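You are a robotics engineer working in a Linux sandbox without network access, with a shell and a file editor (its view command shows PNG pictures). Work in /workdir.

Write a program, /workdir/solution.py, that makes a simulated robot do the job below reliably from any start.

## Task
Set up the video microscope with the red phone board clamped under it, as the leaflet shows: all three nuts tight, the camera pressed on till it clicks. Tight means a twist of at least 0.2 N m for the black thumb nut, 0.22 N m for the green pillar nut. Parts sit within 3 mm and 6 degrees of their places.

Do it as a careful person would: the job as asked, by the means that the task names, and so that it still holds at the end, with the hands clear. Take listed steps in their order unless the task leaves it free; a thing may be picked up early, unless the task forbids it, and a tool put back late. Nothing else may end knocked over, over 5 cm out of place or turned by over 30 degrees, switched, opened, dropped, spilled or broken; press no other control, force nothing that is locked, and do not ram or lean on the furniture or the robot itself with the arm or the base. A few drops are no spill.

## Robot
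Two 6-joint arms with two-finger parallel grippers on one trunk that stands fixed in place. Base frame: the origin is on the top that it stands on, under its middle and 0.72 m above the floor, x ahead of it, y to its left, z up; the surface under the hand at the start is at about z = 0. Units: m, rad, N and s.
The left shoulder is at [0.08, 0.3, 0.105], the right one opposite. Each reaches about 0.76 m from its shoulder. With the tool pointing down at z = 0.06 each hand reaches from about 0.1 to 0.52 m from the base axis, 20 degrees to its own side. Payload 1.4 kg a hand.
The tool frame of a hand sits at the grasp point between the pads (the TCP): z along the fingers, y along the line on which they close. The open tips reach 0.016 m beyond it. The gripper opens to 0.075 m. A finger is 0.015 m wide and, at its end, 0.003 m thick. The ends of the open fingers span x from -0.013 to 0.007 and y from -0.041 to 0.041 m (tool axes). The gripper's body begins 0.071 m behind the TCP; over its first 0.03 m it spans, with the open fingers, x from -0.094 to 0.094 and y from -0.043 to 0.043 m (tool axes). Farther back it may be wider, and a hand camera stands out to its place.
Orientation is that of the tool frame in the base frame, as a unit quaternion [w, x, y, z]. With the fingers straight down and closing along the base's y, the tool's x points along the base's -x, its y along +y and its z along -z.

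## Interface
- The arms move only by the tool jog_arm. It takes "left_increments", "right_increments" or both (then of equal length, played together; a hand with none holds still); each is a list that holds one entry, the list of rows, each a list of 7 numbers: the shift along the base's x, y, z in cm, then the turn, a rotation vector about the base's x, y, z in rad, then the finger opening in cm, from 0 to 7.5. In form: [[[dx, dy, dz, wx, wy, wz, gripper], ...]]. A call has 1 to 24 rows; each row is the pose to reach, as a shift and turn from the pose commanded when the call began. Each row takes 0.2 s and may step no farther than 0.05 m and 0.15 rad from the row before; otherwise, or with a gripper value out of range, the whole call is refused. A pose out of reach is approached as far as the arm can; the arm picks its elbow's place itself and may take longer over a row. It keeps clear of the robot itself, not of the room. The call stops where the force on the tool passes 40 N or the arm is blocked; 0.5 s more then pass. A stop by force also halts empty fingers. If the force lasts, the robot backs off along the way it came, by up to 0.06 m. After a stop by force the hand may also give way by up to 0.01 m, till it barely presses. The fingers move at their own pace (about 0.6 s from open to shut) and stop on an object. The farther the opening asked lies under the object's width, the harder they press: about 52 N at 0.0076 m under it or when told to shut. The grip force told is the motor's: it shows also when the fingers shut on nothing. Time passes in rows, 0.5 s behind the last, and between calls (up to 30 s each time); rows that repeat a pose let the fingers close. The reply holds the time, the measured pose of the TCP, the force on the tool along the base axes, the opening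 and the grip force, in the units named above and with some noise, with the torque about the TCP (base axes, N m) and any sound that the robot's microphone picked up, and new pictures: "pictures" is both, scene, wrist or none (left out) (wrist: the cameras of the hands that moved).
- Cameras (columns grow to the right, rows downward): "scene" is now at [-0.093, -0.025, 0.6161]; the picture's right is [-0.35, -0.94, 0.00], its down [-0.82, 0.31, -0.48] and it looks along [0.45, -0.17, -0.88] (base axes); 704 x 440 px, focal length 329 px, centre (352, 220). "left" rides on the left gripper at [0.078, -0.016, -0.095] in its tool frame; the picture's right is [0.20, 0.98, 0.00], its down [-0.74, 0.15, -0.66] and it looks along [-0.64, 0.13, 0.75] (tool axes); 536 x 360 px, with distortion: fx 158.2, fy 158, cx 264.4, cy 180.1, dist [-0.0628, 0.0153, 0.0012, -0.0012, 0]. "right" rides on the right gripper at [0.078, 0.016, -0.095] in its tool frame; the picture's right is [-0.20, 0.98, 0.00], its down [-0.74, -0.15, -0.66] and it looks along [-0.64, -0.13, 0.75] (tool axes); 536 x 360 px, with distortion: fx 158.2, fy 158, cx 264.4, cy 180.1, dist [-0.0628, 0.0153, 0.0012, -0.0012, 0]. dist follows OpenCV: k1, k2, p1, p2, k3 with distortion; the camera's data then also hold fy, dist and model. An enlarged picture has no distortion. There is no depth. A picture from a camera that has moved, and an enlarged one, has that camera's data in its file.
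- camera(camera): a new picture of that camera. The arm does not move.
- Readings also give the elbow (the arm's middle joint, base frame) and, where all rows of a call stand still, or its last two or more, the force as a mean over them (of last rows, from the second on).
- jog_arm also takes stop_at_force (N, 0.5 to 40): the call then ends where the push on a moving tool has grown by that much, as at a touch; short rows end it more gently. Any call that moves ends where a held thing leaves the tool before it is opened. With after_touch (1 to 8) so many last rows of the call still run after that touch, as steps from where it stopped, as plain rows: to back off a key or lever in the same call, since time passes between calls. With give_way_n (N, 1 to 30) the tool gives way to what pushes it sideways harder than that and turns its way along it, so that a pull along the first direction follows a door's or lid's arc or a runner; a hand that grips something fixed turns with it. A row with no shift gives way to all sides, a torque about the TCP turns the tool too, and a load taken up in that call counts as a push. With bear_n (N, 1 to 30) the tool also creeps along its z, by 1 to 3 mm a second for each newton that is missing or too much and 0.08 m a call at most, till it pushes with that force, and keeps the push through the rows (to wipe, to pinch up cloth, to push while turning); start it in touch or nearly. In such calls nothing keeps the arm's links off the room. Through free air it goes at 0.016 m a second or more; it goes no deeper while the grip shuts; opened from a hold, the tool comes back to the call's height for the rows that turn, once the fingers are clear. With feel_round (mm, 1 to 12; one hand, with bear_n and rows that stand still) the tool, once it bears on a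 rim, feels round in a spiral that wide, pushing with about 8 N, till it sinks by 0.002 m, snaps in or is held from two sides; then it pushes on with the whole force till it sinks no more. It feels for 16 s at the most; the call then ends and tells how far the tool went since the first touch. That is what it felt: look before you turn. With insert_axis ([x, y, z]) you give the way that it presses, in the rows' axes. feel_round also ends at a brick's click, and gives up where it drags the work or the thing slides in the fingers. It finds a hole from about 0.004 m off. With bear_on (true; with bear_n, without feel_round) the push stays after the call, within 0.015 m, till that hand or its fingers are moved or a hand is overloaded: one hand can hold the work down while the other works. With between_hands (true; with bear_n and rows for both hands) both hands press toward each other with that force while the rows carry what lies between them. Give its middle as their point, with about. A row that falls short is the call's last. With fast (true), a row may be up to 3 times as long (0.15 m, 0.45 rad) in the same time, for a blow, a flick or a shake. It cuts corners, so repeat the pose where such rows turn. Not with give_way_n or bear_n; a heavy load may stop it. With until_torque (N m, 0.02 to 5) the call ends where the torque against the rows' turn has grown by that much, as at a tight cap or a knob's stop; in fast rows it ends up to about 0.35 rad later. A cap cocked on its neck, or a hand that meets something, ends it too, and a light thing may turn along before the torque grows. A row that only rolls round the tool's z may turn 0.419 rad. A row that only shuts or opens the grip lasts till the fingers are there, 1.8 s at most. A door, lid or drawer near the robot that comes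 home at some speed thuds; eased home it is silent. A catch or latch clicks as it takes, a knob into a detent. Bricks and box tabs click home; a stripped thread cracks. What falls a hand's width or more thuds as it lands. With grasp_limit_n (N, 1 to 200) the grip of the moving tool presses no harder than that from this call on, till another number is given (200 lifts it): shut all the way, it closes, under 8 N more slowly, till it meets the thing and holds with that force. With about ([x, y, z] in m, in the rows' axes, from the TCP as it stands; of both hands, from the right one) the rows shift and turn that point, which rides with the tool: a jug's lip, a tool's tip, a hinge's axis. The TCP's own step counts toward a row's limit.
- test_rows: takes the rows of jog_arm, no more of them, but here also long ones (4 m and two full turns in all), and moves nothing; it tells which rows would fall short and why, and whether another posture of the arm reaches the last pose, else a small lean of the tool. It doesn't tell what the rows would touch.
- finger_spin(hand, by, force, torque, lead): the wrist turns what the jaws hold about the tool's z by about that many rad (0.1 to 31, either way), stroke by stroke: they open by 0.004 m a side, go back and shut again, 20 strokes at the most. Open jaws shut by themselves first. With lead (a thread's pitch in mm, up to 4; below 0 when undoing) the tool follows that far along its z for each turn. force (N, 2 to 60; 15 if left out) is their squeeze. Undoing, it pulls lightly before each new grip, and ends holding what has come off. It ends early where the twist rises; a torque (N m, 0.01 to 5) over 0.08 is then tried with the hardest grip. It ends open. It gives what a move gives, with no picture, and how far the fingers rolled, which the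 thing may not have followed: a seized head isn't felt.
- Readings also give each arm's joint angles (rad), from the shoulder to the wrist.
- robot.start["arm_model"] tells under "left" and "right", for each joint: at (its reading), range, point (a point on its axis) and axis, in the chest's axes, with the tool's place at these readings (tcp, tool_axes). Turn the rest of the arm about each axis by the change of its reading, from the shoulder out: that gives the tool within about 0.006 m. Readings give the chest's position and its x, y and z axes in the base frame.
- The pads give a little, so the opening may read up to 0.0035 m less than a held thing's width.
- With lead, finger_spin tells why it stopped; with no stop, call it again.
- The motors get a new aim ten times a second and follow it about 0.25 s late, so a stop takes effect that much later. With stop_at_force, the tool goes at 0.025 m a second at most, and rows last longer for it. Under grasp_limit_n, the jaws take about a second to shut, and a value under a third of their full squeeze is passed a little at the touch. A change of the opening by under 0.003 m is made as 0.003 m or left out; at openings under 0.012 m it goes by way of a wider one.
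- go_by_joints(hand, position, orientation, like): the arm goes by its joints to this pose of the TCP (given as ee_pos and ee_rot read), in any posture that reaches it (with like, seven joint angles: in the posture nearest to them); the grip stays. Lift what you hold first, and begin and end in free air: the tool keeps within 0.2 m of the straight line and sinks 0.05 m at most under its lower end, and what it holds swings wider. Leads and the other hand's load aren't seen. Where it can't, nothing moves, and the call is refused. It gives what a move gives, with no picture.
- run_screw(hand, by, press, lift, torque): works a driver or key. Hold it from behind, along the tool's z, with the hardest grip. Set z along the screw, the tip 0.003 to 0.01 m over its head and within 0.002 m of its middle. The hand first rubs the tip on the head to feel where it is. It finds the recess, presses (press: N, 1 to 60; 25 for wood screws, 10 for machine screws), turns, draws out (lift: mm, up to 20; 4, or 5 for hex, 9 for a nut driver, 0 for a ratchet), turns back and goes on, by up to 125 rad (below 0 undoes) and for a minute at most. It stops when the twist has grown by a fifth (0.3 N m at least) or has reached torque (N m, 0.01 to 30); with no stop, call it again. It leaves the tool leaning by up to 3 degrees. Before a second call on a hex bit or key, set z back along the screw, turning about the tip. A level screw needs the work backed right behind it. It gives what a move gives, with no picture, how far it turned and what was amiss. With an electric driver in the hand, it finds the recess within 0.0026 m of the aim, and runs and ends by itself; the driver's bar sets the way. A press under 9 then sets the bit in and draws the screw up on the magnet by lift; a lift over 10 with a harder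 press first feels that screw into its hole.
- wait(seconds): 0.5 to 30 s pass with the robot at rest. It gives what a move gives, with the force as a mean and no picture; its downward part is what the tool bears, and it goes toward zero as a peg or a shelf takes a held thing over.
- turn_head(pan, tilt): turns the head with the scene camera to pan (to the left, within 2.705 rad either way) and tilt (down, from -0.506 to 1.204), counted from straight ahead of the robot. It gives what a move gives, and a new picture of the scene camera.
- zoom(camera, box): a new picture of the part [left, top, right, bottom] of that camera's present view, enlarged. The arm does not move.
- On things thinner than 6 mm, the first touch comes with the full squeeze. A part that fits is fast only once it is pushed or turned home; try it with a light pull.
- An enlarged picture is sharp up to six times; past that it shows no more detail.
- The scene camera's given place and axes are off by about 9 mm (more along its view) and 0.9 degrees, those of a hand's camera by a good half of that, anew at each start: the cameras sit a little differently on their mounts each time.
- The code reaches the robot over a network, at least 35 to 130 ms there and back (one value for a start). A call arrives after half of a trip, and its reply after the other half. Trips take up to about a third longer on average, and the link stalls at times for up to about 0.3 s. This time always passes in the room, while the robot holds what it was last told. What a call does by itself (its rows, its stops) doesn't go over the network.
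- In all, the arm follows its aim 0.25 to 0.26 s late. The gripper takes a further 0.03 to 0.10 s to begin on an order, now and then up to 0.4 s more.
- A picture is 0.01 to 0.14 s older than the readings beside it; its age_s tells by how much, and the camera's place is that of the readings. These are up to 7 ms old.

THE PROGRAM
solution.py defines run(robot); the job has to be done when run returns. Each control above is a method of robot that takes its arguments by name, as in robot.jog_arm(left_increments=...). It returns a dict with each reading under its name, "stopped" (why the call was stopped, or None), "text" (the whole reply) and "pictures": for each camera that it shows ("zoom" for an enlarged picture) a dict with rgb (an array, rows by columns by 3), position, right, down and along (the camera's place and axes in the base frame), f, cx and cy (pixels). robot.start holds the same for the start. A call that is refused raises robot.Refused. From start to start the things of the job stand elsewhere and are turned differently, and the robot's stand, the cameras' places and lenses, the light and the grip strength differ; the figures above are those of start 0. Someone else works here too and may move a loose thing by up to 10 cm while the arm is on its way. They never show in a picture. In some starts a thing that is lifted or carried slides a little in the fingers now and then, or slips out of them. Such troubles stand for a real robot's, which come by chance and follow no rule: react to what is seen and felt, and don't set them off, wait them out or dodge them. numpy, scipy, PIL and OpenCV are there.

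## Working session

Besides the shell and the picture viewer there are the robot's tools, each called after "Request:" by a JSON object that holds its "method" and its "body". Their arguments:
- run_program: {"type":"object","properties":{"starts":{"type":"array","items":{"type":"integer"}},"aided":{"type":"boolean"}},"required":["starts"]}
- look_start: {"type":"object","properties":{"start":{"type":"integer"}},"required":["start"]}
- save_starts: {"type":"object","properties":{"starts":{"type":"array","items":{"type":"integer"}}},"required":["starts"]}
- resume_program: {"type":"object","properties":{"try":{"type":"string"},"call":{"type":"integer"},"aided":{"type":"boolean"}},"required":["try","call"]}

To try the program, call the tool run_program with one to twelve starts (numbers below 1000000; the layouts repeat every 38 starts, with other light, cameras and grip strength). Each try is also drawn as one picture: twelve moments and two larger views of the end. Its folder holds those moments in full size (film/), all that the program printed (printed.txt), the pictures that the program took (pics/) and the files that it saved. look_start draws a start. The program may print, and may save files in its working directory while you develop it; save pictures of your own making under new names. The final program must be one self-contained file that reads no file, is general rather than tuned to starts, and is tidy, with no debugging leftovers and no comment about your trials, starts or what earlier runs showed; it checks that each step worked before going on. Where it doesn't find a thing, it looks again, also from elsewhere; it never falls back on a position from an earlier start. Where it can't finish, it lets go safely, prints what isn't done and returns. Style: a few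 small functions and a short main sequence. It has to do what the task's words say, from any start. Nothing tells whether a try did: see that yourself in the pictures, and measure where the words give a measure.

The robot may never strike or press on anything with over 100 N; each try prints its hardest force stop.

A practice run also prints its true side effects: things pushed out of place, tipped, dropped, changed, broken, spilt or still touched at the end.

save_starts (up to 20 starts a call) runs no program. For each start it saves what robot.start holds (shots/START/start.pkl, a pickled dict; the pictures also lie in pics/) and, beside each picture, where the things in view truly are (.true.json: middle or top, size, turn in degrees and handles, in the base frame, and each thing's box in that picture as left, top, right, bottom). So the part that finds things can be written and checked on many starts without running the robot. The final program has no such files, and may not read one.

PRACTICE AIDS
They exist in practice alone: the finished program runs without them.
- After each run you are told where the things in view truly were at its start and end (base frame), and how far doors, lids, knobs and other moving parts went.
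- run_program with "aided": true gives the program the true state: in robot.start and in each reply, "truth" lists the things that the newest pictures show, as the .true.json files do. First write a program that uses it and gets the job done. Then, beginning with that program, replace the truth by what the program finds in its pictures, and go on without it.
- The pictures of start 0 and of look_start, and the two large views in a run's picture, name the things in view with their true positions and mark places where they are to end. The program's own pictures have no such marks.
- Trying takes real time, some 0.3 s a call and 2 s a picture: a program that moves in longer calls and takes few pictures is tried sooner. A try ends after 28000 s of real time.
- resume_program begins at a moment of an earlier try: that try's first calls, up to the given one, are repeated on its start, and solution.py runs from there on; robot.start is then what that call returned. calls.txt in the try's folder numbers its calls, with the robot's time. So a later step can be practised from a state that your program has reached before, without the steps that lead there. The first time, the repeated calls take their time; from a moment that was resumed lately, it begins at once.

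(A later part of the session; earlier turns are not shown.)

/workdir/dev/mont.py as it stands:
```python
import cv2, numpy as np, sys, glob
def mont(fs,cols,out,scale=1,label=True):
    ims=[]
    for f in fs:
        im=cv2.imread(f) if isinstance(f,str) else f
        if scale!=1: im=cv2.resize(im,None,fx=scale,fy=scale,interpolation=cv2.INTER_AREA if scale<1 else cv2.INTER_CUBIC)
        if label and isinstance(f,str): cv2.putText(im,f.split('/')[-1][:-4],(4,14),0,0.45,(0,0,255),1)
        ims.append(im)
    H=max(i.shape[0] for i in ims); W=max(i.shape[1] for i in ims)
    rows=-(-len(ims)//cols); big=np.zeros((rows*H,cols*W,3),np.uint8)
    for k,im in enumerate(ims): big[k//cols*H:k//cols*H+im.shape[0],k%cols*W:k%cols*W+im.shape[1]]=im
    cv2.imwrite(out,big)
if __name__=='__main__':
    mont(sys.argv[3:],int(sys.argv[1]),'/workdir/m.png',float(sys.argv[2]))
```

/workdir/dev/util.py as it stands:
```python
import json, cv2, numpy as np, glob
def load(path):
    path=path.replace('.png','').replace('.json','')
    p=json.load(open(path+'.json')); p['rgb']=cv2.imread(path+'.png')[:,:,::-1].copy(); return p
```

```bash
cd /workdir && cat dev/src/20_vision.py dev/src/30_kin.py dev/shapes_par.py dev/lib.py
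```

```text
# ---------------------------------------------------------------- fitting models to pictures

class View:
    """An undistorted picture and the pose T of its camera."""

    def __init__(self, picture, T=None):
        self.f, self.centre = picture['f'], np.array([picture['cx'], picture['cy']]) - 0.5
        self.told = pose(1000 * np.array(picture['position']),
                         rot(rotvec(np.array([picture['right'], picture['down'], picture['along']]).T)))
        self.T = self.told if T is None else T
        rgb = np.ascontiguousarray(picture['rgb'], np.float32)
        if picture.get('dist') is not None:
            K = np.array([[self.f, 0, self.centre[0]], [0, picture['fy'], self.centre[1]], [0, 0, 1]])
            rgb = cv2.undistort(rgb, K, np.array(picture['dist'], float), None, np.r_[K[:1], [[0, self.f, K[1, 2]]], K[2:]])
        self.rgb, self.size, self.blurred = rgb, np.array(rgb.shape[1::-1]), {}

    def project(self, points):
        v = (points - self.T[:3, 3]) @ self.T[:3, :3]
        return self.f * v[..., :2] / np.maximum(v[..., 2:], 1e-3) + self.centre

    def rays(self, pixels):
        v = (np.asarray(pixels, float) - self.centre) / self.f
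        return unit(np.concatenate([v, np.ones_like(v[..., :1])], -1)) @ self.T[:3, :3].T

    def on_level(self, pixels, z):
        rays = self.rays(pixels)
        return self.T[:3, 3] + rays * (z - self.T[2, 3]) / np.minimum(rays[..., 2:], -1e-3)

    def scale(self, point):
        """Pixels per mm at that point."""
        return self.f / max((point - self.T[:3, 3]) @ self.T[:3, 2], 20.0)

    def inside(self, pixels, margin=3):
        return ((pixels > margin) & (pixels < self.size - 1 - margin)).all(-1)

    def colours(self, pixels, blur=0.7):
        if blur not in self.blurred:
            self.blurred[blur] = cv2.GaussianBlur(self.rgb, (0, 0), blur)
        at = np.asarray(pixels, np.float32)
        grid = at if at.ndim == 3 else at[None]
        found = cv2.remap(self.blurred[blur], grid, None, cv2.INTER_LINEAR, borderMode=cv2.BORDER_REPLICATE)
        return found.reshape(at.shape[:-1] + (3,))


class Edges:
    """Those edge points of a shape at pose T that the view should show, and the change of colour across each."""

    def __init__(self, view, shape, T, others=(), most=420):
        eye = apply(inv(T), view.T[:3, 3])
        sight = unit(shape.points - eye)
        front1, front2 = dots(sight, shape.n1) < 0, dots(sight, shape.n2) < 0
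        outline = front1 != front2
        clear = (shape.points[:, 2] > 0.2) | (T[2, 3] > 9.5)        # a contact shadow blurs the foot of what rests
        rows = np.flatnonzero(clear & (outline | (front1 & (dots(shape.n1, shape.n2) < 0.85))))
        rows = rows[view.inside(view.project(apply(T, shape.points[rows])), 4)]
        reach = np.cumsum(shape.length[rows] * np.linalg.norm(np.cross(shape.along[rows], sight[rows]), axis=1))
        step = max(3.0 / view.scale(apply(T, shape.middle)), reach[-1] / (2 * most) if len(rows) else 0)
        rows = rows[np.diff(reach // step, prepend=0) > 0]
        both = shape.n1[rows] + shape.n2[rows]
        grazed = unit(np.cross(shape.along[rows], sight[rows]))
        grazed = np.where(outline[rows, None], grazed * np.sign(dots(grazed, both))[:, None], unit(both))
        rounding = shape.fillet[rows, None] * (grazed - both / (1 + dots(shape.n1[rows], shape.n2[rows]))[:, None])
        sharp = apply(T, shape.points[rows])
        pixels = view.project(sharp)
        tangent = unit(view.project(sharp + 0.1 * shape.along[rows] @ T[:3, :3].T) - pixels)
        normal = tangent[:, ::-1] * (1, -1)
        rays = view.rays(np.concatenate([pixels, pixels + 1.6 * normal, pixels - 1.6 * normal]))
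        depth, colour, owner = (a.reshape(3, len(rows), *a.shape[1:]) for a in cast([(shape, T), *others], view.T[:3, 3], rays))
        distance = np.linalg.norm(sharp - view.T[:3, 3], axis=1)
        hidden = (depth[0] < distance - 0.6) | ((owner[1:] > 0) & (depth[1:] < distance - 3)).any(0)
        change = colour[1] - colour[2]
        keep = ~hidden & (np.linalg.norm(change, axis=1) > 0.16 * colour[1:].mean((0, 2)) + 8) & (owner[1:] == 0).any(0)
        self.view, self.rows, self.normal, self.change = view, rows[keep], normal[keep], change[keep]
        self.local = (shape.points[rows] + rounding)[keep]
        self.outer = (owner[1:] != 0).any(0)[keep]

    def jacobian(self, T):
        """Pixels of the points, and how they shift across their edges as T is moved."""
        view, points = self.view, apply(T, self.local)
        v = (points - view.T[:3, 3]) @ view.T[:3, :3]
        slope = np.c_[self.normal, -dots(self.normal, v[:, :2]) / v[:, 2]] * view.f / v[:, 2:] @ view.T[:3, :3].T
        return view.project(points), np.c_[slope, np.cross(points - T[:3, 3], slope)]

    def response(self, pixels, half, blur):
        """How much the picture looks like the expected edge at pixels (points x places x 2); may exceed 1."""
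        across = half * self.normal[:, None]
        a, b = self.view.colours(pixels + across, blur), self.view.colours(pixels - across, blur)
        along = dots(a - b, unit(self.change)[:, None])
        agreement = np.maximum(along, 0) / (np.linalg.norm(a - b, axis=2) + 1e-3)
        return np.maximum(along, 0) * agreement / (6 + 0.075 * (a + b).mean(2))

    def peaks(self, T, reach):
        """Offsets across each edge at which the picture has an edge like it, and their weights."""
        pixels, _ = self.jacobian(T)
        steps = np.arange(-reach, reach + 1.0)
        line = pixels[:, None] + steps[None, :, None] * self.normal[:, None]
        sideways = (self.normal[:, ::-1] * (1.5, -1.5))[:, None]
        profile = sum(self.view.colours(line + k * sideways) for k in (-1, 0, 1)) / 3
        slope = profile[:, 2:] - profile[:, :-2]
        along = np.maximum(dots(slope, unit(self.change)[:, None]), 0)
        left, mid, right = along[:, :-2], along[:, 1:-1], along[:, 2:]
        strength = mid ** 2 / (np.linalg.norm(slope[:, 1:-1], axis=2) + 1e-3) / (5 + 0.1 * profile[:, 2:-2].mean(2))
        weight = np.where((mid >= left) & (mid > right), strength ** 2 / (1 + strength ** 2), 0)
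        offset = steps[2:-2] + np.clip((right - left) / (2 * (2 * mid - left - right) + 1e-6), -0.5, 0.5)
        best = np.argsort(-weight, axis=1)[:, :5]
        return pixels, np.take_along_axis(offset, best, 1), np.take_along_axis(weight, best, 1)


@dataclass
class Fit:
    T: np.ndarray
    score: float = 0.0                                      # share of the expected edges that were found
    count: int = 0                                          # edge points in sight
    info: np.ndarray = field(default_factory=lambda: np.zeros((6, 6)))   # inverse covariance from the pictures
    pull: np.ndarray = field(default_factory=lambda: np.zeros(6))        # info times the move that they alone ask for


def refine(views, shape, T, prior, cov, others=(), reaches=(10, 5)):
    """Moves T till the shape's edges lie on those of the pictures; prior and cov tell what was known before."""
    stiffness, result = np.linalg.inv(cov), Fit(T)
    for reach in reaches:
        edges = [e for e in (Edges(view, shape, T, others) for view in views) if len(e.local) >= 6]
        if not edges:
            return Fit(T)
        found = [e.peaks(T, reach + 2) for e in edges]
        for sigma in np.geomspace(max(reach / 2.5, 1.2), 0.9, 7):
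            info, pull, support = np.zeros((6, 6)), np.zeros(6), []
            for e, (start, offset, weight) in zip(edges, found):
                pixels, J = e.jacobian(T)
                miss = offset - dots(pixels - start, e.normal)[:, None]
                like = weight * np.exp(-0.5 * (miss / sigma) ** 2)
                share = like / (like.sum(1, keepdims=True) + 0.12)
                noise = (0.3 ** 2 + (0.08 * e.view.scale(apply(T, shape.middle))) ** 2) * max(1, len(J) / 25) * sigma
                info += (J.T * share.sum(1)) @ J / noise
                pull += J.T @ (share * miss).sum(1) / noise
                support.append(np.minimum((weight * np.exp(-0.5 * (miss / 1.3) ** 2)).max(1) / 0.6, 1))
            step = np.linalg.solve(info + stiffness, pull + stiffness @ gap(T, prior))
            T, support = moved(T, step), np.concatenate(support)
            result = Fit(T, float(support.mean()), len(support), info, pull - info @ step)
    return result


# ---------------------------------------------------------------- kinematics

SIDE = {'left': 1, 'right': -1}
UPPER_ARM, FOREARM, FOREARM_BEND, WRIST, HAND = 264.0, 252.2, 0.2405, 74.0, np.array([44.0, 0.0, 166.3])
Q_LOW = np.array([-2.58, -1.535, 0.035, -1.535, -1.535, -2.059])
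Q_HIGH = np.array([2.58, 2.059, 3.054, 1.535, 1.535, 2.059])


def links(hand, q):
    """The shoulder, elbow, wrist and hand points, and the tool's pose, at these joint angles."""
    R = rz(q[0])
    shoulder = np.array([60, 300 * SIDE[hand], 105]) + 20 * R[:, 0]
    elbow = shoulder + UPPER_ARM * (R @ ry(q[1])[:, 2])
    wrist = elbow + FOREARM * (R @ ry(q[1] + q[2] - FOREARM_BEND)[:, 2])
    R = R @ ry(q[1] + q[2] + q[3])
    root = wrist + WRIST * R[:, 2]
    R = R @ rx(q[4]) @ rz(q[5])
    return shoulder, elbow, wrist, root, pose(root + R @ HAND, R)


def fk(hand, q):
    return links(hand, q)[4]


def ik(hand, T):
    """Joint angles for that tool pose (limits are not checked), or None out of reach."""
    w = T[:3, 3] - T[:3, :3] @ HAND - (60, 300 * SIDE[hand], 105)
    turn = math.atan2(w[1], w[0])
    M = rz(-turn) @ T[:3, :3]
    pitch = math.atan2(M[0, 2], M[2, 2]) % (2 * PI)
    out, up = math.hypot(w[0], w[1]) - 20 - WRIST * math.sin(pitch), w[2] - WRIST * math.cos(pitch)
    c = (out * out + up * up - UPPER_ARM ** 2 - FOREARM ** 2) / (2 * UPPER_ARM * FOREARM)
    if abs(c) > 1:
        return None
    bend = math.acos(c)
    lean = math.atan2(out, up) - math.atan2(FOREARM * math.sin(bend), UPPER_ARM + FOREARM * c)
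    bend += FOREARM_BEND
    return np.array([turn, lean, bend, pitch - lean - bend, -math.asin(np.clip(M[1, 2], -1, 1)), math.atan2(M[1, 0], M[1, 1])])


def jacobian(hand, q):
    """The tool's move (shift, turn) for each joint's turn."""
    shoulder, elbow, wrist, root, T = links(hand, q)
    R = rz(q[0])
    axes = np.array([UP, R[:, 1], R[:, 1], R[:, 1], R @ ry(q[1] + q[2] + q[3])[:, 0], T[:3, 2]])
    points = np.array([shoulder - 20 * R[:, 0], shoulder, elbow, wrist, root, root])
    return np.c_[np.cross(axes, T[:3, 3] - points), axes].T


# parametric shapes for measuring (dev only)
WHITE,BLACK,STEEL=(228,230,230),(66,66,73),(175,178,182)
GOLD,GREY,TEAL=(195,160,55),(118,125,145),(50,160,175)
def stand(p):
    S=[Solid(rect(p['x0'],p['x1'],-p['hy'],p['hy'],p['r']),0,p['h'],WHITE,fillet=p['fil'])]
    h=p['h']
    for sy in (1,-1):
        for sx in (1,-1):
            S+=[Solid(rect(sx*p['lx0'],sx*p['lx1'],sy*p['lya'],sy*p['ly1']),h,h+p['lh'],BLACK,fillet=0.3),
                Solid(rect(sx*p['lxa'],sx*p['lx1'],sy*p['ly0'],sy*p['ly1']),h,h+p['lh'],BLACK,fillet=0.3)]
        t=h+p['bh']
        S+=[Solid(rect(-p['bx'],p['bx'],sy*p['by0'],sy*p['by1']),h,t,BLACK,fillet=0.3),
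            Solid(disc(p['sr'],0,sy*p['sy']),t,p['st']-1.2,STEEL),Solid(disc(p['sr'],0,sy*p['sy']),p['st']-1.2,p['st'],(240,240,240),top=disc(p['sr']-1,0,sy*p['sy'])),
            Solid(disc(p['dr'],0,sy*p['dy']),t,p['dt']-1.2,STEEL),Solid(disc(p['dr'],0,sy*p['dy']),p['dt']-1.2,p['dt'],(240,240,240),top=disc(p['dr']-1,0,sy*p['dy']))]
    px=p['px']
    S+=[Solid(square(p['pw'],0,px),h,p['p1'],(235,238,242)),Solid(square(p['pw'],0,px),p['p1'],p['p2'],(200,203,210),top=square(p['pt'],0,px)),
        Solid(disc(p['tr'],px),p['p2'],p['top']-1.3,STEEL),Solid(disc(p['tr'],px),p['top']-1.3,p['top'],(200,200,205),top=disc(p['tr']-1,px))]
    return Shape(S)
def cradle(p):
    S=[Solid(rect(-p['hx'],p['hx'],-p['hy'],p['hy'],p['r']),0,p['h'],TEAL,fillet=0.3)]
    for sx in (1,-1):
        for sy in (1,-1):
            S+=[Solid(rect(sx*p['x0'],sx*p['x1'],sy*p['ya'],sy*p['y1']),p['h'],p['t'],TEAL,fillet=0.2),Solid(rect(sx*p['xa'],sx*p['x1'],sy*p['y0'],sy*p['y1']),p['h'],p['t'],TEAL,fillet=0.2)]
    return Shape(S)
def board(p):
    h=p['h']
    return Shape([Solid(rect(-p['hx'],p['hx'],-p['hy'],p['hy'],1.5),0,h,(170,55,60),fillet=0.2),
      Solid(rect(p['ax0'],p['ax1'],p['ay0'],p['ay1']),h,p['t'],(205,205,210)),Solid(rect(p['bx0'],p['bx1'],p['by0'],p['by1']),h,p['t'],(205,205,210)),
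      Solid(rect(p['cx0'],p['cx1'],p['cy0'],p['cy1']),h,p['ct'],BLACK)])
def clamp(p): return Shape([Solid(rect(-p['hx'],p['hx'],p['y0'],p['y1']),0,p['h'],GOLD,holes=[(disc(p['r']),0),(disc(p['r2'],0,p['d']),0)],fillet=0.3)])
def ring(colour): return lambda p: Shape([Solid(disc(p['R']),0,p['h'],colour,holes=[(disc(p['r']),0)],fillet=0.3)])
def nut(colour): return lambda p: Shape([Solid(disc(p['R']),p['z'],p['h'],colour,holes=[(disc(p['r']),0)],fillet=0.3),Solid(disc(p['hub']),0,p['z'],colour)])
def sl(p,h,colour): return Solid(square(p['w'],p['r']),0,h,colour,holes=[(square(p['hole']),0)],fillet=0.1)
def sleeve(colour): return lambda p: Shape([sl(p,p['h'],colour)])
def lamp(p):
    x=-p['d']
    return Shape([sl(p,p['h'],WHITE),Solid(rect(x+p['R']-2,-15,-p['ay'],p['ay']),p['a0'],p['a1'],WHITE,fillet=0.8),
      Solid(disc(p['R'],x),0,p['rh'],WHITE,holes=[(disc(p['ri'],x),0)],fillet=0.5),Solid(disc(p['Y'],x),p['rh'],p['rh']+0.2,(235,215,95),holes=[(disc(p['yi'],x),p['rh'])])])
def focus(p):
    x=-p['d']
    return Shape([sl(p,p['h'],GREY),Solid(rect(p['bx'],-15,-p['by'],p['by']),p['b0'],p['b1'],GREY,fillet=1.5),Solid(rect(x+p['R']-3,p['bx'],-p['ay'],p['ay']),0,p['a1'],GREY,fillet=0.5),
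      Solid(disc(p['R'],x),0,p['rh'],GREY,holes=[(disc(p['ri'],x),0)],fillet=0.1),Solid(disc(p['kr']),-p['ky'],p['ky'],BLACK,at=pose((p['kx'],0,p['kz']),rx(PI/2)))])
def bracket(p):
    C=(55,54,60)
    return Shape([sl(p,p['h'],C),Solid(rect(-p['nx'],p['nx'],p['y0'],-15),p['n0'],p['n1'],C,fillet=0.5),
      Solid(rect(-p['bx'],p['bx'],p['y1'],p['y0']),0,p['bh'],C,holes=[(rect(-p['sx'],p['sx'],p['s1'],p['s0']),p['floor'])],fillet=0.3)])
def lens(p):
    C=(60,58,66)
    return Shape([Solid(disc(p['r0']),0,p['z0'],C),Solid(disc(p['r1']),p['z0'],p['z1'],C),Solid(disc(p['r1']),p['z1'],p['z1']+p['band'],(250,255,255)),Solid(disc(p['r1']),p['z1']+p['band'],p['z2'],C,fillet=0.3),
      Solid(disc(p['r2']),p['z2'],p['z3'],C),Solid(disc(p['r2']),p['z3'],p['top'],(200,203,210),top=disc(p['r3'])),Solid(disc(p['r4']),p['top'],p['top']+0.1,(45,55,125))])
def camera(p):
    C=(35,85,190)
    return Shape([Solid(disc(p['R']),0,p['z0'],C),Solid(disc(p['R']),p['z0'],p['z0']+p['band'],(250,255,255)),Solid(disc(p['R']),p['z0']+p['band'],p['z1'],C),Solid(disc(p['R']),p['z1'],p['top'],C,top=disc(p['r1'])),Solid(disc(p['r2']),p['top'],p['top']+0.1,(80,80,88))])
def monitor(p):
    return Shape([Solid(rect(-p['hx'],p['hx'],-p['hy'],p['hy']),0,p['h'],WHITE,fillet=p['fil']),Solid(rect(-p['hx']-0.2,-p['hx'],-p['sy'],p['sy']),p['s0'],p['s1'],(55,65,62))])
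def holder(p):
    return Shape([Solid(rect(-p['hx'],p['hx'],-p['hy'],p['hy'],2),0,4,BLACK,fillet=0.4)]+[Solid(rect(s*p['w0'],s*p['w1'],-p['wy'],p['wy']),4,p['wh'],BLACK,fillet=0.4) for s in (1,-1)])
SL=dict(w=30,r=2,hole=20.5)
PAR={'stand':(stand,dict(x0=-55,x1=105,hy=100,r=10,h=15,fil=1.5,lx0=29,lx1=31.4,lya=40.5,lxa=16.6,ly0=52.8,ly1=55.4,lh=5,bh=7,bx=10,by0=57.1,by1=90,sr=3,sy=66,st=45.5,dr=2.5,dy=83.2,dt=31,px=83,pw=20,p1=171,p2=176,pt=14,tr=4,top=198)),
'cradle':(cradle,dict(hx=28,hy=52,r=2,h=4,t=7,x0=20.5,x1=23.5,xa=13,y0=46.5,y1=49.5,ya=39)),
'board':(board,dict(hx=20,hy=46,h=3,t=4,ct=3.8,ax0=-14,ax1=16,ay0=12.5,ay1=36.2,bx0=3,bx1=15.3,by0=-11.7,by1=6.8,cx0=-13.2,cx1=0.5,cy0=-29.7,cy1=-15.9)),
'clamp':(clamp,dict(hx=10,y0=-26,y1=23,h=8,r=3.3,r2=2.9,d=17)),
'nut':(nut(BLACK),dict(R=13.1,r=3.3,h=15,z=4,hub=8)),'green':(nut((40,140,72)),dict(R=17.1,r=4.3,h=15,z=4,hub=11)),'washer':(ring((195,198,208)),dict(R=16,r=4.6,h=5)),
'long':(sleeve((60,60,66)),dict(SL,h=55)),'short':(sleeve((210,110,55)),dict(SL,h=20)),
'lamp':(lamp,dict(SL,h=22,d=83,R=29,ri=19,rh=16,Y=27,yi=21,ay=8,a0=0,a1=12)),
'focus':(focus,dict(SL,h=40,d=83,R=26,ri=18.4,rh=18,bx=-42,by=13,b0=0,b1=40,ay=9,a1=18,kr=12,ky=25,kx=-29,kz=22)),
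'bracket':(bracket,dict(SL,h=24,nx=8,n0=0,n1=24,y0=-26,y1=-143,bx=10.6,bh=24,sx=7.7,s0=-29,s1=-140,floor=5)),
'lens':(lens,dict(r0=18,z0=33,r1=22,z1=66,band=2.5,z2=75,r2=12.5,z3=84,top=86,r3=10,r4=9)),
'camera':(camera,dict(R=22,z0=22.5,band=1.4,z1=36,top=40,r1=19,r2=12)),
'monitor':(monitor,dict(hx=7,hy=55,h=78,fil=2,sy=49,s0=23.5,s1=73.5)),
'holder':(holder,dict(hx=18,hy=40,w0=7.7,w1=11,wy=35,wh=16))}
# truth frame -> part frame: (yaw added, middle in part frame)
TRUTH={'teal board cradle':('cradle',90,(0,0)),'red phone board':('board',90,(0,0)),'gold board clamp':('clamp',-90,(0,-1.5)),'black thumb nut':('nut',0,(0,0)),'green pillar nut':('green',0,(0,0)),
'thick silver washer':('washer',0,(0,0)),'long black spacer':('long',0,(0,0)),'short orange spacer':('short',0,(0,0)),'white ring lamp':('lamp',90,(-48.5,0)),'grey focus arm':('focus',90,(-47,0)),
'black monitor bracket':('bracket',90,(0,-64)),'black zoom lens':('lens',0,(0,0)),'blue microscope camera':('camera',0,(0,0)),'small white monitor':('monitor',90,(0,0)),'microscope base':('stand',90,(25,0))}
def truth_pose(t):
    n,dy,m=TRUTH[t['name']]; R=rz(math.radians(t['yaw']+dy)); p=1000*np.array(t['centre'],float); p[2]=1000*t['foot_top_z'][0]
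    return n,pose(p-R@[m[0],m[1],0],R)
def fingers(p,w=75):
    S=[]
    lv=[(p['z0'],p['xb0'],p['i0'],p['o0'],p['xf0']),(p['z1'],p['xb1'],p['i1'],p['o1'],p['xf1']),(p['z2'],p['xb2'],p['i2'],p['o2'],p['xf2'])]
    for s in (1,-1):
        r=[rect(xb,xf,s*(w/2+i),s*(w/2+o)) for z,xb,i,o,xf in lv]
        for k in range(2): S.append(Solid(r[k],lv[k][0]+100,lv[k+1][0]+100,(50,50,54),top=r[k+1],fillet=0.5,at=pose((0,0,-100))))
    return Shape(S)
PAR['fingers']=(fingers,dict(z0=-45,xb0=-52,i0=2.5,o0=19,xf0=7,z1=-17,xb1=-26,i1=1.2,o1=7.5,xf1=7,z2=8.5,xb2=-4,i2=0,o2=2.2,xf2=7))
import glob, pickle, json, sys, os
sys.path.insert(0,'/workdir/dev')
for _f in sorted(glob.glob('/workdir/dev/src/*.py')): exec(compile(open(_f).read(),_f,'exec'))
from mont import mont
from util import load
np.set_printoptions(precision=2,suppress=True,linewidth=170)
def overlay(view,items,others=(),up=1,gamma=1):
    im=np.clip(255*(np.clip(view.rgb,0,255)/255)**gamma,0,255).astype('u1')[:,:,::-1].copy()
    if up!=1: im=cv2.resize(im,None,fx=up,fy=up,interpolation=cv2.INTER_CUBIC)
    for k,(shape,T) in enumerate(items):
        e=Edges(view,shape,T,[it for j,it in enumerate(items) if j!=k]+list(others))
        if len(e.local)==0: continue
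        px,off,w=e.peaks(T,5); good=(w*np.exp(-0.5*(off/1.3)**2)).max(1)>0.3
        for u,g in zip(px,good):
            u=(u+0.5)*up-0.5
            cv2.circle(im,(int(round(u[0])),int(round(u[1]))),0 if up==1 else 1,(0,255,0) if g else (0,0,255),-1)
    return im
def shift_search(view,shape,T,others=(),rng=40):
    e=Edges(view,shape,T,others,most=150); px,_=e.jacobian(T)
    g=np.arange(-rng,rng+1,2.0); S=np.stack(np.meshgrid(g,g),-1).reshape(-1,2)
    r=e.response(px[:,None]+S[None],2.0,1.5); sc=(r*r/(1+r*r)).mean(0); return S[sc.argmax()],sc.max()
def bundle(make,par,obs,free,its=4,par_sig=2.0,reach=5,verbose=True):
    """obs: list of [views, T, prior, cov, others]; fits poses and parameters"""
    par=dict(par); par0=dict(par)
    for it in range(its):
        sh=make(par); D=[]
        for k in free:
            q=dict(par); q[k]+=1e-4; s2=make(q); D.append((s2.points-sh.points)/1e-4 if s2.points.shape==sh.points.shape else sh.points*0)
        D=np.array(D); n=len(free); H=np.eye(n)/par_sig**2; g=np.array([(par0[k]-par[k]) for k in free])/par_sig**2; sc=[]
        for o in obs:
            views,T,prior,cov,others=o
            f=refine(views,sh,T,prior,cov,others,(reach,)); o[1]=T=f.T; sc.append(f.score)
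            A=np.zeros((6+n,6+n)); b=np.zeros(6+n); A[:6,:6]=np.linalg.inv(cov); b[:6]=A[:6,:6]@gap(T,prior)
            for v in views:
                e=Edges(v,sh,T,others,most=2000)
                if len(e.local)<6: continue
                px,off,w=e.peaks(T,reach+3); _,J=e.jacobian(T); sig=max(1.0,reach/2*0.7**it)
                like=w*np.exp(-0.5*(off/sig)**2); share=like/(like.sum(1,keepdims=True)+0.12)
                Jp=np.einsum('ni,kni->nk',J[:,:3]@T[:3,:3],D[:,e.rows]); F=np.c_[J,Jp]
                A+=(F.T*share.sum(1))@F/2; b+=F.T@(share*off).sum(1)/2
            K=A[6:,:6]@np.linalg.inv(A[:6,:6]); H+=A[6:,6:]-K@A[:6,6:]; g+=b[6:]-K@b[:6]
        d=np.linalg.solve(H,g)
        for k,x in zip(free,d): par[k]+=x
    sd=np.sqrt(np.diag(np.linalg.inv(H)))
    if verbose: print(' '.join(f'{k}={par[k]:.2f}'+(f'({s:.1f})' if s>0.1 else '') for k,s in zip(free,sd)),'| scores',np.round(sc,2))
    return par
```

View /workdir/start0/pics/000_scene.png

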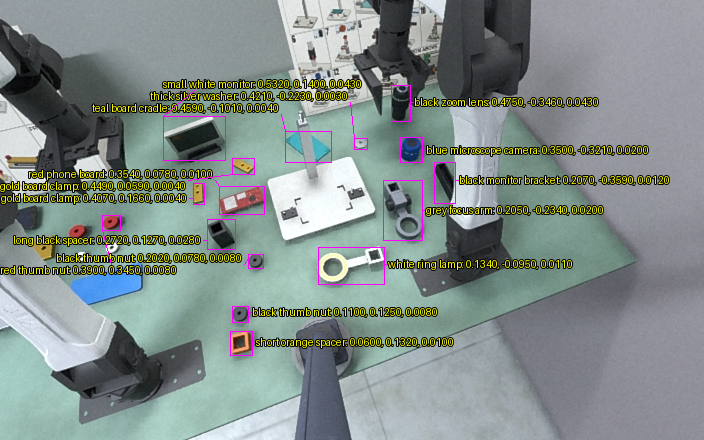

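View /workdir/leaf.png

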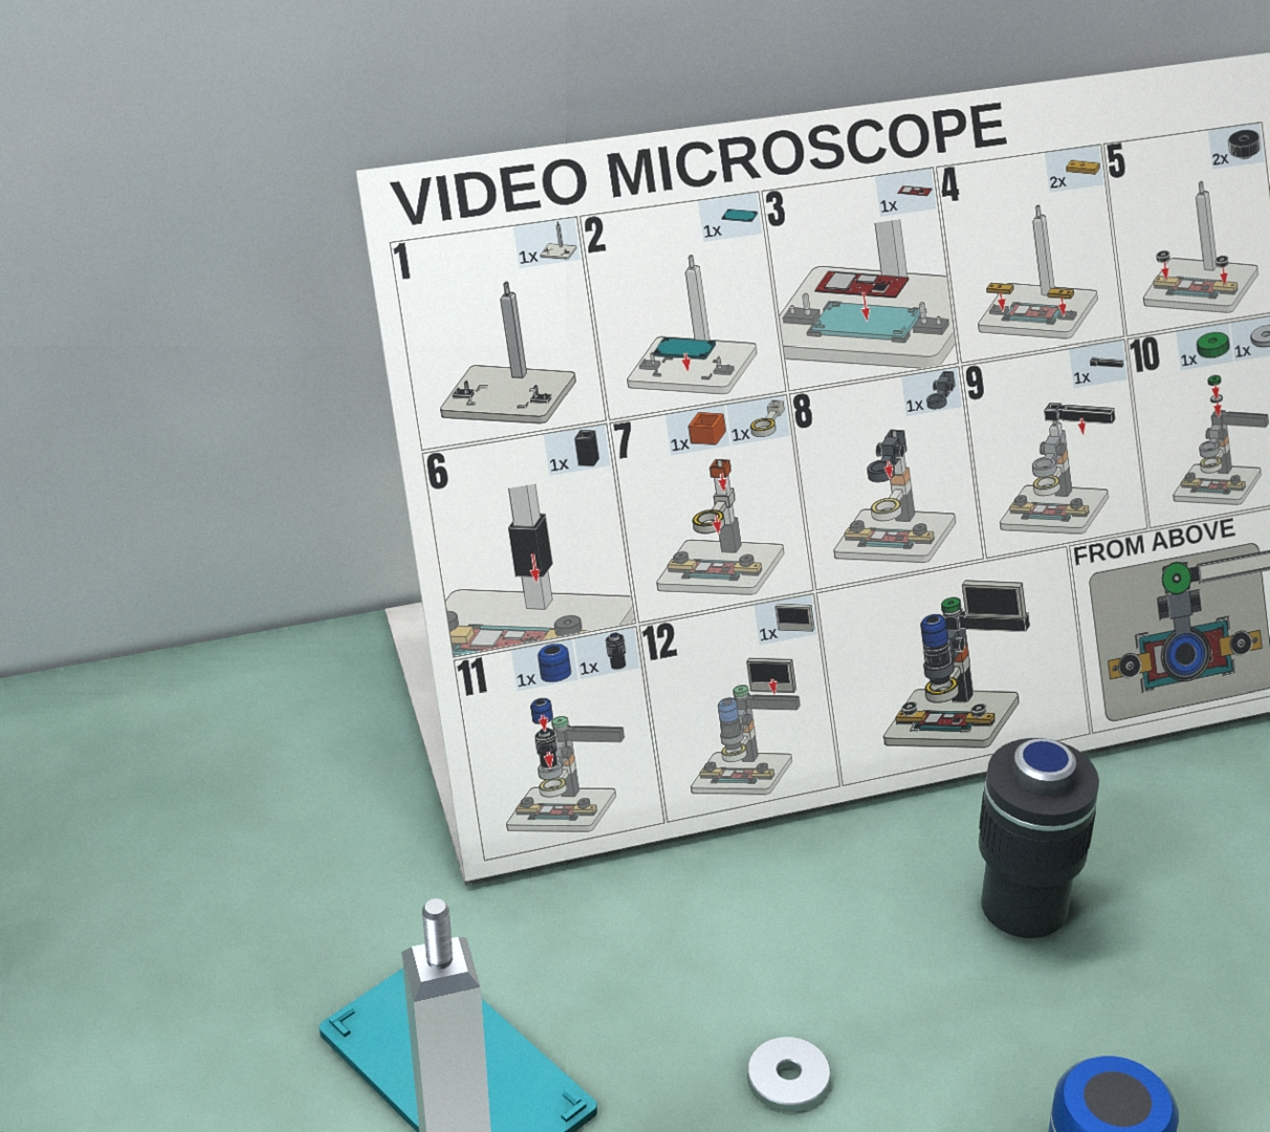

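```bash
cd /workdir && cat solution.py | head -150; cat dev/t_fing2.py; python3 -c "
import json,glob
for n in range(20):
    t=json.load(open(glob.glob(f'shots/{n}/pics/*scene*.true.json')[0]))
    if n==0: print(json.dumps(t)[:2500])
"
```

```text
import numpy as np, math
from scipy.spatial.transform import Rotation
SIDE={'left':1,'right':-1}
L_UP,L_FORE,FORE_BEND,L_WRIST,L_HAND,X_HAND=0.264,0.2522,0.2405,0.074,0.1663,0.044
Q_LO=np.array([-2.583,-1.535,0.035,-1.535,-1.535,-2.059]); Q_HI=np.array([3.019,2.059,3.054,1.535,1.535,2.059])
def rot(v): return Rotation.from_rotvec(v).as_matrix()
def rotvec(R): return Rotation.from_matrix(R).as_rotvec()
def rx(a): c,s=math.cos(a),math.sin(a); return np.array([[1,0,0],[0,c,-s],[0,s,c]])
def ry(a): c,s=math.cos(a),math.sin(a); return np.array([[c,0,s],[0,1,0],[-s,0,c]])
def rz(a): c,s=math.cos(a),math.sin(a); return np.array([[c,-s,0],[s,c,0],[0,0,1]])
def pose(R=None,p=(0,0,0)):
    T=np.eye(4); T[:3,3]=p
    if R is not None: T[:3,:3]=R
    return T
def inv(T): return pose(T[:3,:3].T,-T[:3,:3].T@T[:3,3])
def joints(hand,r):
    q=r[hand+'_joint angles']; s=-SIDE[hand]
    return np.array([s*q[0],q[1],q[3],q[4],s*(q[5]-math.pi/2),s*q[6]])
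def fk(hand,q):
    R=rz(q[0]); p=np.array([0.06,0.3*SIDE[hand],0.105])+R[:,0]*0.02
    p=p+R@ry(q[1])[:,2]*L_UP+R@ry(q[1]+q[2]-FORE_BEND)[:,2]*L_FORE
    R=R@ry(q[1]+q[2]+q[3]); p=p+R[:,2]*L_WRIST
    R=R@rx(q[4])@rz(q[5])
    return pose(R,p+R@[X_HAND,0,L_HAND])
def ik(hand,T):
    R=T[:3,:3]; w=T[:3,3]-R@[X_HAND,0,L_HAND]-[0.06,0.3*SIDE[hand],0.105]
    q1=math.atan2(w[1],w[0]); M=rz(-q1)@R
    pitch=math.atan2(M[0,2],M[2,2])%(2*math.pi); q5=-math.asin(M[1,2]); q6=math.atan2(M[1,0],M[1,1])
    a=math.hypot(w[0],w[1])-0.02-L_WRIST*math.sin(pitch); b=w[2]-L_WRIST*math.cos(pitch)
    c=(a*a+b*b-L_UP**2-L_FORE**2)/(2*L_UP*L_FORE)
    if abs(c)>1: return None
    e=math.acos(c); q2=math.atan2(a,b)-math.atan2(L_FORE*math.sin(e),L_UP+L_FORE*c); q3=e+FORE_BEND
    return np.array([q1,q2,q3,pitch-q2-q3,q5,q6])
def read_pose(hand,r):
    w,x,y,z=r[hand+'_ee_rot']
    return pose(Rotation.from_quat([x,y,z,w]).as_matrix(),r[hand+'_ee_pos'])
def tool(p,yaw=0,tilt=0):
    return pose(rz(yaw)@ry(math.pi-tilt),p)
class Arm0:
    def __init__(s,robot,hand):
        s.robot,s.hand=robot,hand; s.r=robot.start; s.cmd=read_pose(hand,s.r); s.g=7.5
    def path(s,Ts,g=None,**kw):
        if g is not None: s.g=g
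        for i in range(0,len(Ts),24):
            rows=[list(100*(T[:3,3]-s.cmd[:3,3]))+list(rotvec(T[:3,:3]@s.cmd[:3,:3].T))+[s.g] for T in Ts[i:i+24]]
            s.r=s.robot.jog_arm(**{s.hand+'_increments':[[[float(v) for v in r] for r in rows]]},**kw)
            s.cmd=Ts[i:i+24][-1]
            if s.r['stopped'] or 'reach' in s.r['text']: print('!!',s.r['stopped'],[l for l in s.r['text'].split('\n') if 'reach' in l])
        return s.r
    def line(s,T,g=None,step=0.03,**kw):
        A=s.cmd; v=rotvec(T[:3,:3]@A[:3,:3].T); d=T[:3,3]-A[:3,3]
        n=max(1,math.ceil(np.linalg.norm(d)/step),math.ceil(np.linalg.norm(v)/0.12))
        return s.path([pose(rot(v*k/n)@A[:3,:3],A[:3,3]+d*k/n) for k in range(1,n+1)],g,**kw)
    def jmove(s,T,g=None,**kw):
        a=ik(s.hand,s.cmd); b=ik(s.hand,T)
        assert b is not None and (b>Q_LO).all() and (b<Q_HI).all(), b
        n=1
        while True:
            Ts=[fk(s.hand,a+(b-a)*k/n) for k in range(n+1)]
            if all(np.linalg.norm(P[:3,3]-Q[:3,3])<0.04 and np.linalg.norm(rotvec(P[:3,:3]@Q[:3,:3].T))<0.13 for P,Q in zip(Ts,Ts[1:])): break
            n+=1
        return s.path(Ts[1:],g,**kw)
    def err(s):
        T=read_pose(s.hand,s.r); return np.round(1000*(T[:3,3]-s.cmd[:3,3]),1),np.round(np.degrees(rotvec(T[:3,:3]@s.cmd[:3,:3].T)),2)
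def cam_of(p): return np.array([p['right'],p['down'],p['along']]).T,np.array(p['position'])
def pix(p,X):
    R,c=cam_of(p); v=(np.asarray(X)-c)@R; x,y=v[0]/v[2],v[1]/v[2]
    if 'dist' in p:
        k1,k2,p1,p2,k3=p['dist']; r2=x*x+y*y; k=1+k1*r2+k2*r2*r2
        x,y=x*k+2*p1*x*y+p2*(r2+2*x*x),y*k+p1*(r2+2*y*y)+2*p2*x*y
    return p['f']*x+p['cx'],p.get('fy',p['f'])*y+p['cy']
def zoom_at(robot,cam,p,X,k):
    u,v=pix(p,X); H,W=p['rgb'].shape[:2]; w,h=W/k,H/k
    l=min(max(u-w/2,0),W-w); t=min(max(v-h/2,0),H-h)
    return robot.zoom(camera=cam,box=[int(l),int(t),int(l+w),int(t+h)])['pictures']['zoom']
import pickle
def run(robot):
    A={'right':Arm0(robot,'right'),'left':Arm0(robot,'left')}
    log=[]; n=[0]
    def ok(h,T):
        q=ik(h,T); return q is not None and (q>Q_LO+0.02).all() and (q<Q_HI-0.02).all()
    def high(h,X):
        az=math.atan2(X[1]-0.3*SIDE[h],X[0]-0.06); r=min(max(math.hypot(X[1]-0.3*SIDE[h],X[0]-0.06),0.25),0.42)
        return tool([0.06+r*math.cos(az),0.3*SIDE[h]+r*math.sin(az),0.29],az,0.7)
    def shot(h,name,X,k):
        a=A[h]; a.path([a.cmd]*2)
        p=dict(a_p[h]); T=read_pose(h,a.r); C=T@mount[h]
        p.update(position=C[:3,3],right=C[:3,0],down=C[:3,1],along=C[:3,2])
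        z=zoom_at(robot,h,p,X,k); log.append(dict(hand=h,name=name,q=joints(h,a.r),T=T,pic=z,width=a.r[h+'_width']))
    a_p={h:robot.start['pictures'][h] for h in A}
    mount={h:inv(read_pose(h,robot.start))@pose(*cam_of(a_p[h])) for h in A}
    for h in A: A[h].jmove(high(h,[0.4,0.3*SIDE[h]]))
    S=np.array([0.285,-0.097,0.03])
    rng=np.random.default_rng(1)
    for h in A:
        a=A[h]; a.jmove(high(h,S)); c=0
        az=math.atan2(S[1]-0.3*SIDE[h],S[0]-0.06)
        while c<(14 if h=='right' else 8):
            yaw=az+rng.uniform(-1.6,1.6); tilt=rng.uniform(0.3,0.8)
            R=rz(az)@rx(rng.uniform(-0.3,0.3))@ry(-tilt)@rz(yaw-az)@ry(math.pi)
            d=R@np.array([-0.45,0,0.89]); P=S-d*rng.uniform(0.25,0.36)-R@[0.078,0,-0.095]
            T=pose(R,P)
            if P[2]<0.235 or not ok(h,T) or (T@[-0.097,0,-0.06,1])[2]<0.235 or (T@[0.09,0,-0.08,1])[2]<0.235: continue
            a.jmove(T); shot(h,'stand',S,3.2); c+=1
        a.jmove(high(h,S)); a.jmove(high(h,[0.4,0.3*SIDE[h]]))
    a=A['right']; a.jmove(high('right',[0.2,-0.1]))
    for P,yaw,tilt in (([0.23,-0.097,0.10],0,0.0),([0.24,-0.097,0.07],0,0.3),([0.25,-0.097,0.07],1.3,0.0),([0.24,-0.06,0.06],0.6,0.0),([0.22,-0.1,0.06],-0.4,0.2)):
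        a.jmove(tool(P,yaw,tilt)); shot('right','stand',[0.276,-0.097,0.014],2.0)
    a.jmove(tool([0.22,-0.1,0.1],0.3,0.1)); a.jmove(high('right',[0.2,-0.1])); a.jmove(high('right',[0.4,-0.3]))
    things={'right':[('lamp',.134,-.095,.022,2.8),('focus',.205,-.234,.04,2.8),('bracket',.207,-.359,.024,2.3),('green',.217,-.459,.015,6),('camera',.35,-.321,.04,5),('lens',.475,-.346,.086,4),('washer',.421,-.223,.005,6)],
            'left':[('cradle',.459,-.101,.007,3),('board',.354,.078,.011,3),('clamp',.407,.166,.008,5),('long',.272,.127,.055,4),('nut',.202,.078,.015,6),('short',.06,.132,.02,5),('monitor',.532,.14,.082,3)]}
    for h in A:
        a=A[h]
        for name,x,y,top,k in things[h]:
            X=np.array([x,y,top/2]); a.jmove(high(h,X)); az=math.atan2(y-0.3*SIDE[h],x-0.06); r=math.hypot(y-0.3*SIDE[h],x-0.06)
            for roll,tilt in ((0,0.0 if r<0.45 else 0.4),(1.4,0.1 if r<0.45 else 0.4),(-1.4,0.1 if r<0.45 else 0.4),(0,0.5)):
                if name=='cradle' and roll: continue
                R=rz(az)@ry(-tilt)@rz(roll)@ry(math.pi); d=R@np.array([-0.5,0,0.87])
                P=X-d*(0.165+top*0.6)-R@[0.078,0,-0.095]; P[2]=max(P[2],top+0.03,0.075)
                if name=='cradle': P[2]=0.2; P[:2]+=[0.03,0.03]; R=rz(az)@ry(math.pi-0.5); k=6
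                T=pose(R,P)
                if not ok(h,T): print('skip',name,roll); continue
                a.jmove(T); shot(h,name,X,k)
            a.jmove(high(h,X))
        a.jmove(high(h,[0.4,0.3*SIDE[h]]))
    pickle.dump(log,open('log.pkl','wb'))
exec(open('/workdir/dev/lib.py').read()); exec(open('/workdir/dev/shapes_par.py').read())
from scipy.optimize import least_squares
MOUNT={'right':pose((77.8,16,-95),rot(rotvec(np.array([[-0.2025,0.9793,0.0004],[-0.7384,-0.1526,-0.6569],[-0.6433,-0.133,0.754]]).T)))}
MOUNT['left']=np.diag([1,-1,1,1.])@MOUNT['right']@np.diag([-1,1,1,1.])
def fing(p,w):
    S=[]
    lv=[(-45,p['xb0'],p['i0'],p['o0']),(p['z1'],p['xb1'],p['i1'],p['o1']),(16,p['xb2'],0,p['o2'])]
    for s in (1,-1):
        r=[rect(xb,7,s*(w/2+i),s*(w/2+o)) for z,xb,i,o in lv]
        for k in range(2): S.append(Solid(r[k],lv[k][0],lv[k+1][0],(50,50,54),top=r[k+1],fillet=p['fil']))
    return Shape(S)
log=pickle.load(open('runs/009_start0/log.pkl','rb'))
D=[('right',w,View(load(f'runs/006_start0/pics/{n:03d}_zoom'))) for n,w in ((7,75),(10,40),(14,20),(17,0))]
D+=[(log[i]['hand'],75,View(log[i]['pic'])) for i in (23,24,25,26,14,15,17,19,54,62)]
par=dict(xb0=-58,i0=2.6,o0=21.5,z1=-10,xb1=-26,i1=1.0,o1=7,xb2=-4.5,o2=2.3,fil=0.8); keys=list(par); p0=np.array(list(par.values()))
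x=np.r_[p0,-1,4.3,-2.6,0,0,0,3.2,0.3,3,0,0,0]; T0=pose((0,0,200)); n=len(keys)
def TT(x,h): return moved(T0,(x[n:n+6] if h=='right' else x[n+6:])*[1,1,1,1e-3,1e-3,1e-3])
for h,w,v in D: v.T=T0@MOUNT[h]
for sig in (6,4,3,2,1.5,1.2,1,1):
    A=np.diag(1/np.r_[np.full(n-1,2.),0.3,[5,5,5,6,6,6]*2]**2); b=A@(np.r_[p0,np.zeros(12)]-x); sc=[]
    for h,w,v in D:
        p=dict(zip(keys,x)); sh=fing(p,w); T=TT(x,h); e=Edges(v,sh,T,most=600); px,off,wt=e.peaks(T,16); _,J=e.jacobian(T)
        like=wt*np.exp(-0.5*(off/sig)**2)*(e.outer&(e.local[:,2]>-44))[:,None]; share=like/(like.sum(1,keepdims=True)+0.12); sc.append(share.sum(1)[e.outer&(e.local[:,2]>-44)].mean())
        F=np.zeros((len(J),n+12)); o=n if h=='right' else n+6; F[:,o:o+6]=J*[1,1,1,1e-3,1e-3,1e-3]
        for k in range(n-1):
            q=dict(p); q[keys[k]]+=1e-4; F[:,k]=dots(J[:,:3],(fing(q,w).points-sh.points)[e.rows]/1e-4)
        A+=(F.T*share.sum(1))@F/4; b+=F.T@(share*off).sum(1)/4
    x=x+np.linalg.solve(A,b)
print(dict(zip(keys,np.round(x,2).tolist())),x[n:],np.round(sc,2),np.sqrt(np.diag(np.linalg.inv(A))))
mont([overlay(v,[(fing(dict(zip(keys,x)),w),TT(x,h))],gamma=0.6)[90:] for h,w,v in D[1:4]+D[8:11]],3,'m.png')
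{"time_s": 0.0, "things": [{"name": "teal board cradle", "centre": [0.459, -0.101, 0.004], "size": [0.104, 0.056, 0.007], "yaw": -153.0, "tilt": 0, "foot_top_z": [0.0, 0.007], "box": [285, 131, 331, 162]}, {"name": "red phone board", "centre": [0.354, 0.078, 0.01], "size": [0.092, 0.04, 0.003], "yaw": -87.0, "tilt": 0, "foot_top_z": [0.008, 0.011], "box": [219, 186, 264, 214]}, {"name": "gold board clamp", "centre": [0.449, 0.059, 0.004], "size": [0.049, 0.02, 0.008], "yaw": -140.0, "tilt": 0, "foot_top_z": [0.0, 0.008], "box": [232, 158, 254, 174]}, {"name": "gold board clamp", "centre": [0.407, 0.166, 0.004], "size": [0.049, 0.02, 0.008], "yaw": -5.0, "tilt": 0, "foot_top_z": [0.0, 0.008], "box": [193, 183, 204, 204]}, {"name": "long black spacer", "centre": [0.272, 0.127, 0.028], "size": [0.03, 0.03, 0.055], "yaw": 99.0, "tilt": 0, "foot_top_z": [0.0, 0.055], "box": [207, 219, 235, 249]}, {"name": "short orange spacer", "centre": [0.06, 0.132, 0.01], "size": [0.03, 0.03, 0.02], "yaw": -96.0, "tilt": 0, "foot_top_z": [0.0, 0.02], "box": [230, 331, 252, 355]}, {"name": "white ring lamp", "centre": [0.134, -0.095, 0.011], "size": [0.058, 0.127, 0.022], "yaw": 176.0, "tilt": 0, "foot_top_z": [0.0, 0.022], "box": [318, 247, 384, 284]}, {"name": "grey focus arm", "centre": [0.205, -0.234, 0.02], "size": [0.052, 0.124, 0.04], "yaw": -90.0, "tilt": 0, "foot_top_z": [0.0, 0.04], "box": [383, 180, 422, 240]}, {"name": "black zoom lens", "centre": [0.475, -0.346, 0.043], "size": [0.044, 0.044, 0.086], "yaw": -148.0, "tilt": 0, "foot_top_z": [0.0, 0.086], "box": [391, 85, 410, 121]}, {"name": "black monitor bracket", "centre": [0.207, -0.359, 0.012], "size": [0.158, 0.03, 0.024], "yaw": -4.0, "tilt": 0, "foot_top_z": [0.0, 0.024], "box": [434, 162, 455, 203]}, {"name": "thick silver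 washer", "centre": [0.421, -0.223, 0.003], "size": [0.032, 0.032, 0.005], "yaw": 121.0, "tilt": 0, "foot_top_z": [0.0, 0.005], "box": [354, 138, 367, 149]}, {"name": "small white monitor", "centre": [0.532, 0.14, 0.043], "size": [0.11, 0.014, 0.078], "yaw": -81.0, "tilt": 0, "foot_top_z": [0.004, 0.082], "box": [163, 116, 225, 160]}, {"name": "black thumb nut", "centre": [0.202, 0.078, 0.008], "size": [0.026, 0.026, 0.015], "yaw": -40.0, "tilt": 0, "foot_top_z": [0.0, 0.015], "box": [248, 254, 263, 268]}, {"name": "black thumb nut", "centre": [0.11, 0.125, 0.008], "size": [0.026, 0.026, 0.015], "yaw": 57.0, "tilt": 0, "foot_top_z": [0.0, 0.015], "box": [232, 306, 248, 322]}, {"name": "b
```

```bash
cd /workdir && cat > /tmp/a.py <<'E'
import pickle,json,glob,numpy as np
s=pickle.load(open('shots/0/start.pkl','rb'))
for k in ('right_ee_pos','right_ee_rot','right_joint angles','right_ft_force','right_torque','right_width','head pan, tilt'): print(k,s[k])
p=s['pictures']['right']; print({k:v for k,v in p.items() if k!='rgb'})
p=s['pictures']['scene']; print({k:v for k,v in p.items() if k!='rgb'})
names={}
for n in range(20):
    T={}
    for f in glob.glob(f'shots/{n}/pics/*.true.json'):
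        for t in json.load(open(f))['things']: T[(t['name'],tuple(t['centre']))]=t
    for (k,c),t in T.items(): names.setdefault(k,[]).append((n,c,t['size'],t['yaw']))
for k,v in names.items():
    c=np.array([x[1] for x in v]); print(k,len(v),v[0][2],c.min(0)[:2],c.max(0)[:2])
print([(x[0],x[1][:2],x[3]) for x in names['microscope base']])
E
python3 /tmp/a.py; ls runs/007_start0 runs/008_start0; head -c 1500 runs/008_start0/printed.txt
```

```text
right_ee_pos [0.3991, -0.2965, 0.1186]
right_ee_rot [-0.014, 0.002, 1.0, 0.003]
right_joint angles [0.007, 0.464, 0.0, 1.281, 1.424, 1.566, 0.01]
right_ft_force [0.3, 0.0, -0.1]
right_torque [0.01, 0.0, -0.01]
right_width 0.075
head pan, tilt [-0.358, 1.066]
{'position': array([ 0.3244, -0.2814,  0.2163]), 'right': array([ 2.046e-01,  9.789e-01, -8.000e-04]), 'down': array([ 0.7562, -0.1575,  0.6352]), 'along': array([ 0.6216, -0.1305, -0.7724]), 'f': 158.2, 'cx': 264.4, 'cy': 180.1, 'fy': 158.0, 'dist': array([-0.0628,  0.0153,  0.0012, -0.0012,  0.    ]), 'model': 'radial', 'age_s': 0.07}
{'position': array([-0.093 , -0.025 ,  0.6161]), 'right': array([-0.3506, -0.9365,  0.    ]), 'down': array([-0.82  ,  0.3069, -0.4832]), 'along': array([ 0.4525, -0.1694, -0.8755]), 'f': 328.8, 'cx': 352.0, 'cy': 220.0, 'age_s': 0.078}
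teal board cradle 20 [0.104, 0.056, 0.007] [ 0.124 -0.403] [0.664 0.346]
red phone board 20 [0.092, 0.04, 0.003] [ 0.292 -0.167] [0.444 0.306]
gold board clamp 40 [0.049, 0.02, 0.008] [ 0.108 -0.103] [0.667 0.464]
long black spacer 20 [0.03, 0.03, 0.055] [ 0.066 -0.205] [0.657 0.318]
short orange spacer 20 [0.03, 0.03, 0.02] [-0.014 -0.244] [0.638 0.36 ]
white ring lamp 20 [0.058, 0.127, 0.022] [ 0.134 -0.536] [0.602 0.09 ]
grey focus arm 20 [0.052, 0.124, 0.04] [ 0.107 -0.636] [ 0.468 -0.055]
black zoom lens 20 [0.044, 0.044, 0.086] [ 0.098 -0.71 ] [0.603 0.2  ]
black monitor bracket 20 [0.158, 0.03, 0.024] [ 0.046 -0.559] [ 0.341 -0.156]
thick silver washer 20 [0.032, 0.032, 0.005] [ 0.098 -0.757] [0.603 0.125]
small white monitor 20 [0.11, 0.014, 0.078] [ 0.419 -0.178] [0.598 0.386]
black thumb nut 40 [0.026, 0.026, 0.015] [ 0.003 -0.186] [0.594 0.45 ]
blue microscope camera 20 [0.044, 0.044, 0.04] [ 0.184 -0.762] [0.601 0.085]
red thumb nut 1 [0.03, 0.03, 0.015] [0.39  0.345] [0.39  0.345]
green pillar nut 19 [0.034, 0.034, 0.015] [ 0.069 -0.641] [0.578 0.047]
runs/007_start0:
calls.txt
film
film.png
grip.pkl
pics
printed.txt
solution.py

runs/008_start0:
calls.txt
film
film.png
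log.pkl
pics
printed.txt
solution.pyTraceback (most recent call last):
  File "/tmp/a.py", line 14, in <module>
    print([(x[0],x[1][:2],x[3]) for x in names['microscope base']])
                                         ~~~~~^^^^^^^^^^^^^^^^^^^
KeyError: 'microscope base'
```

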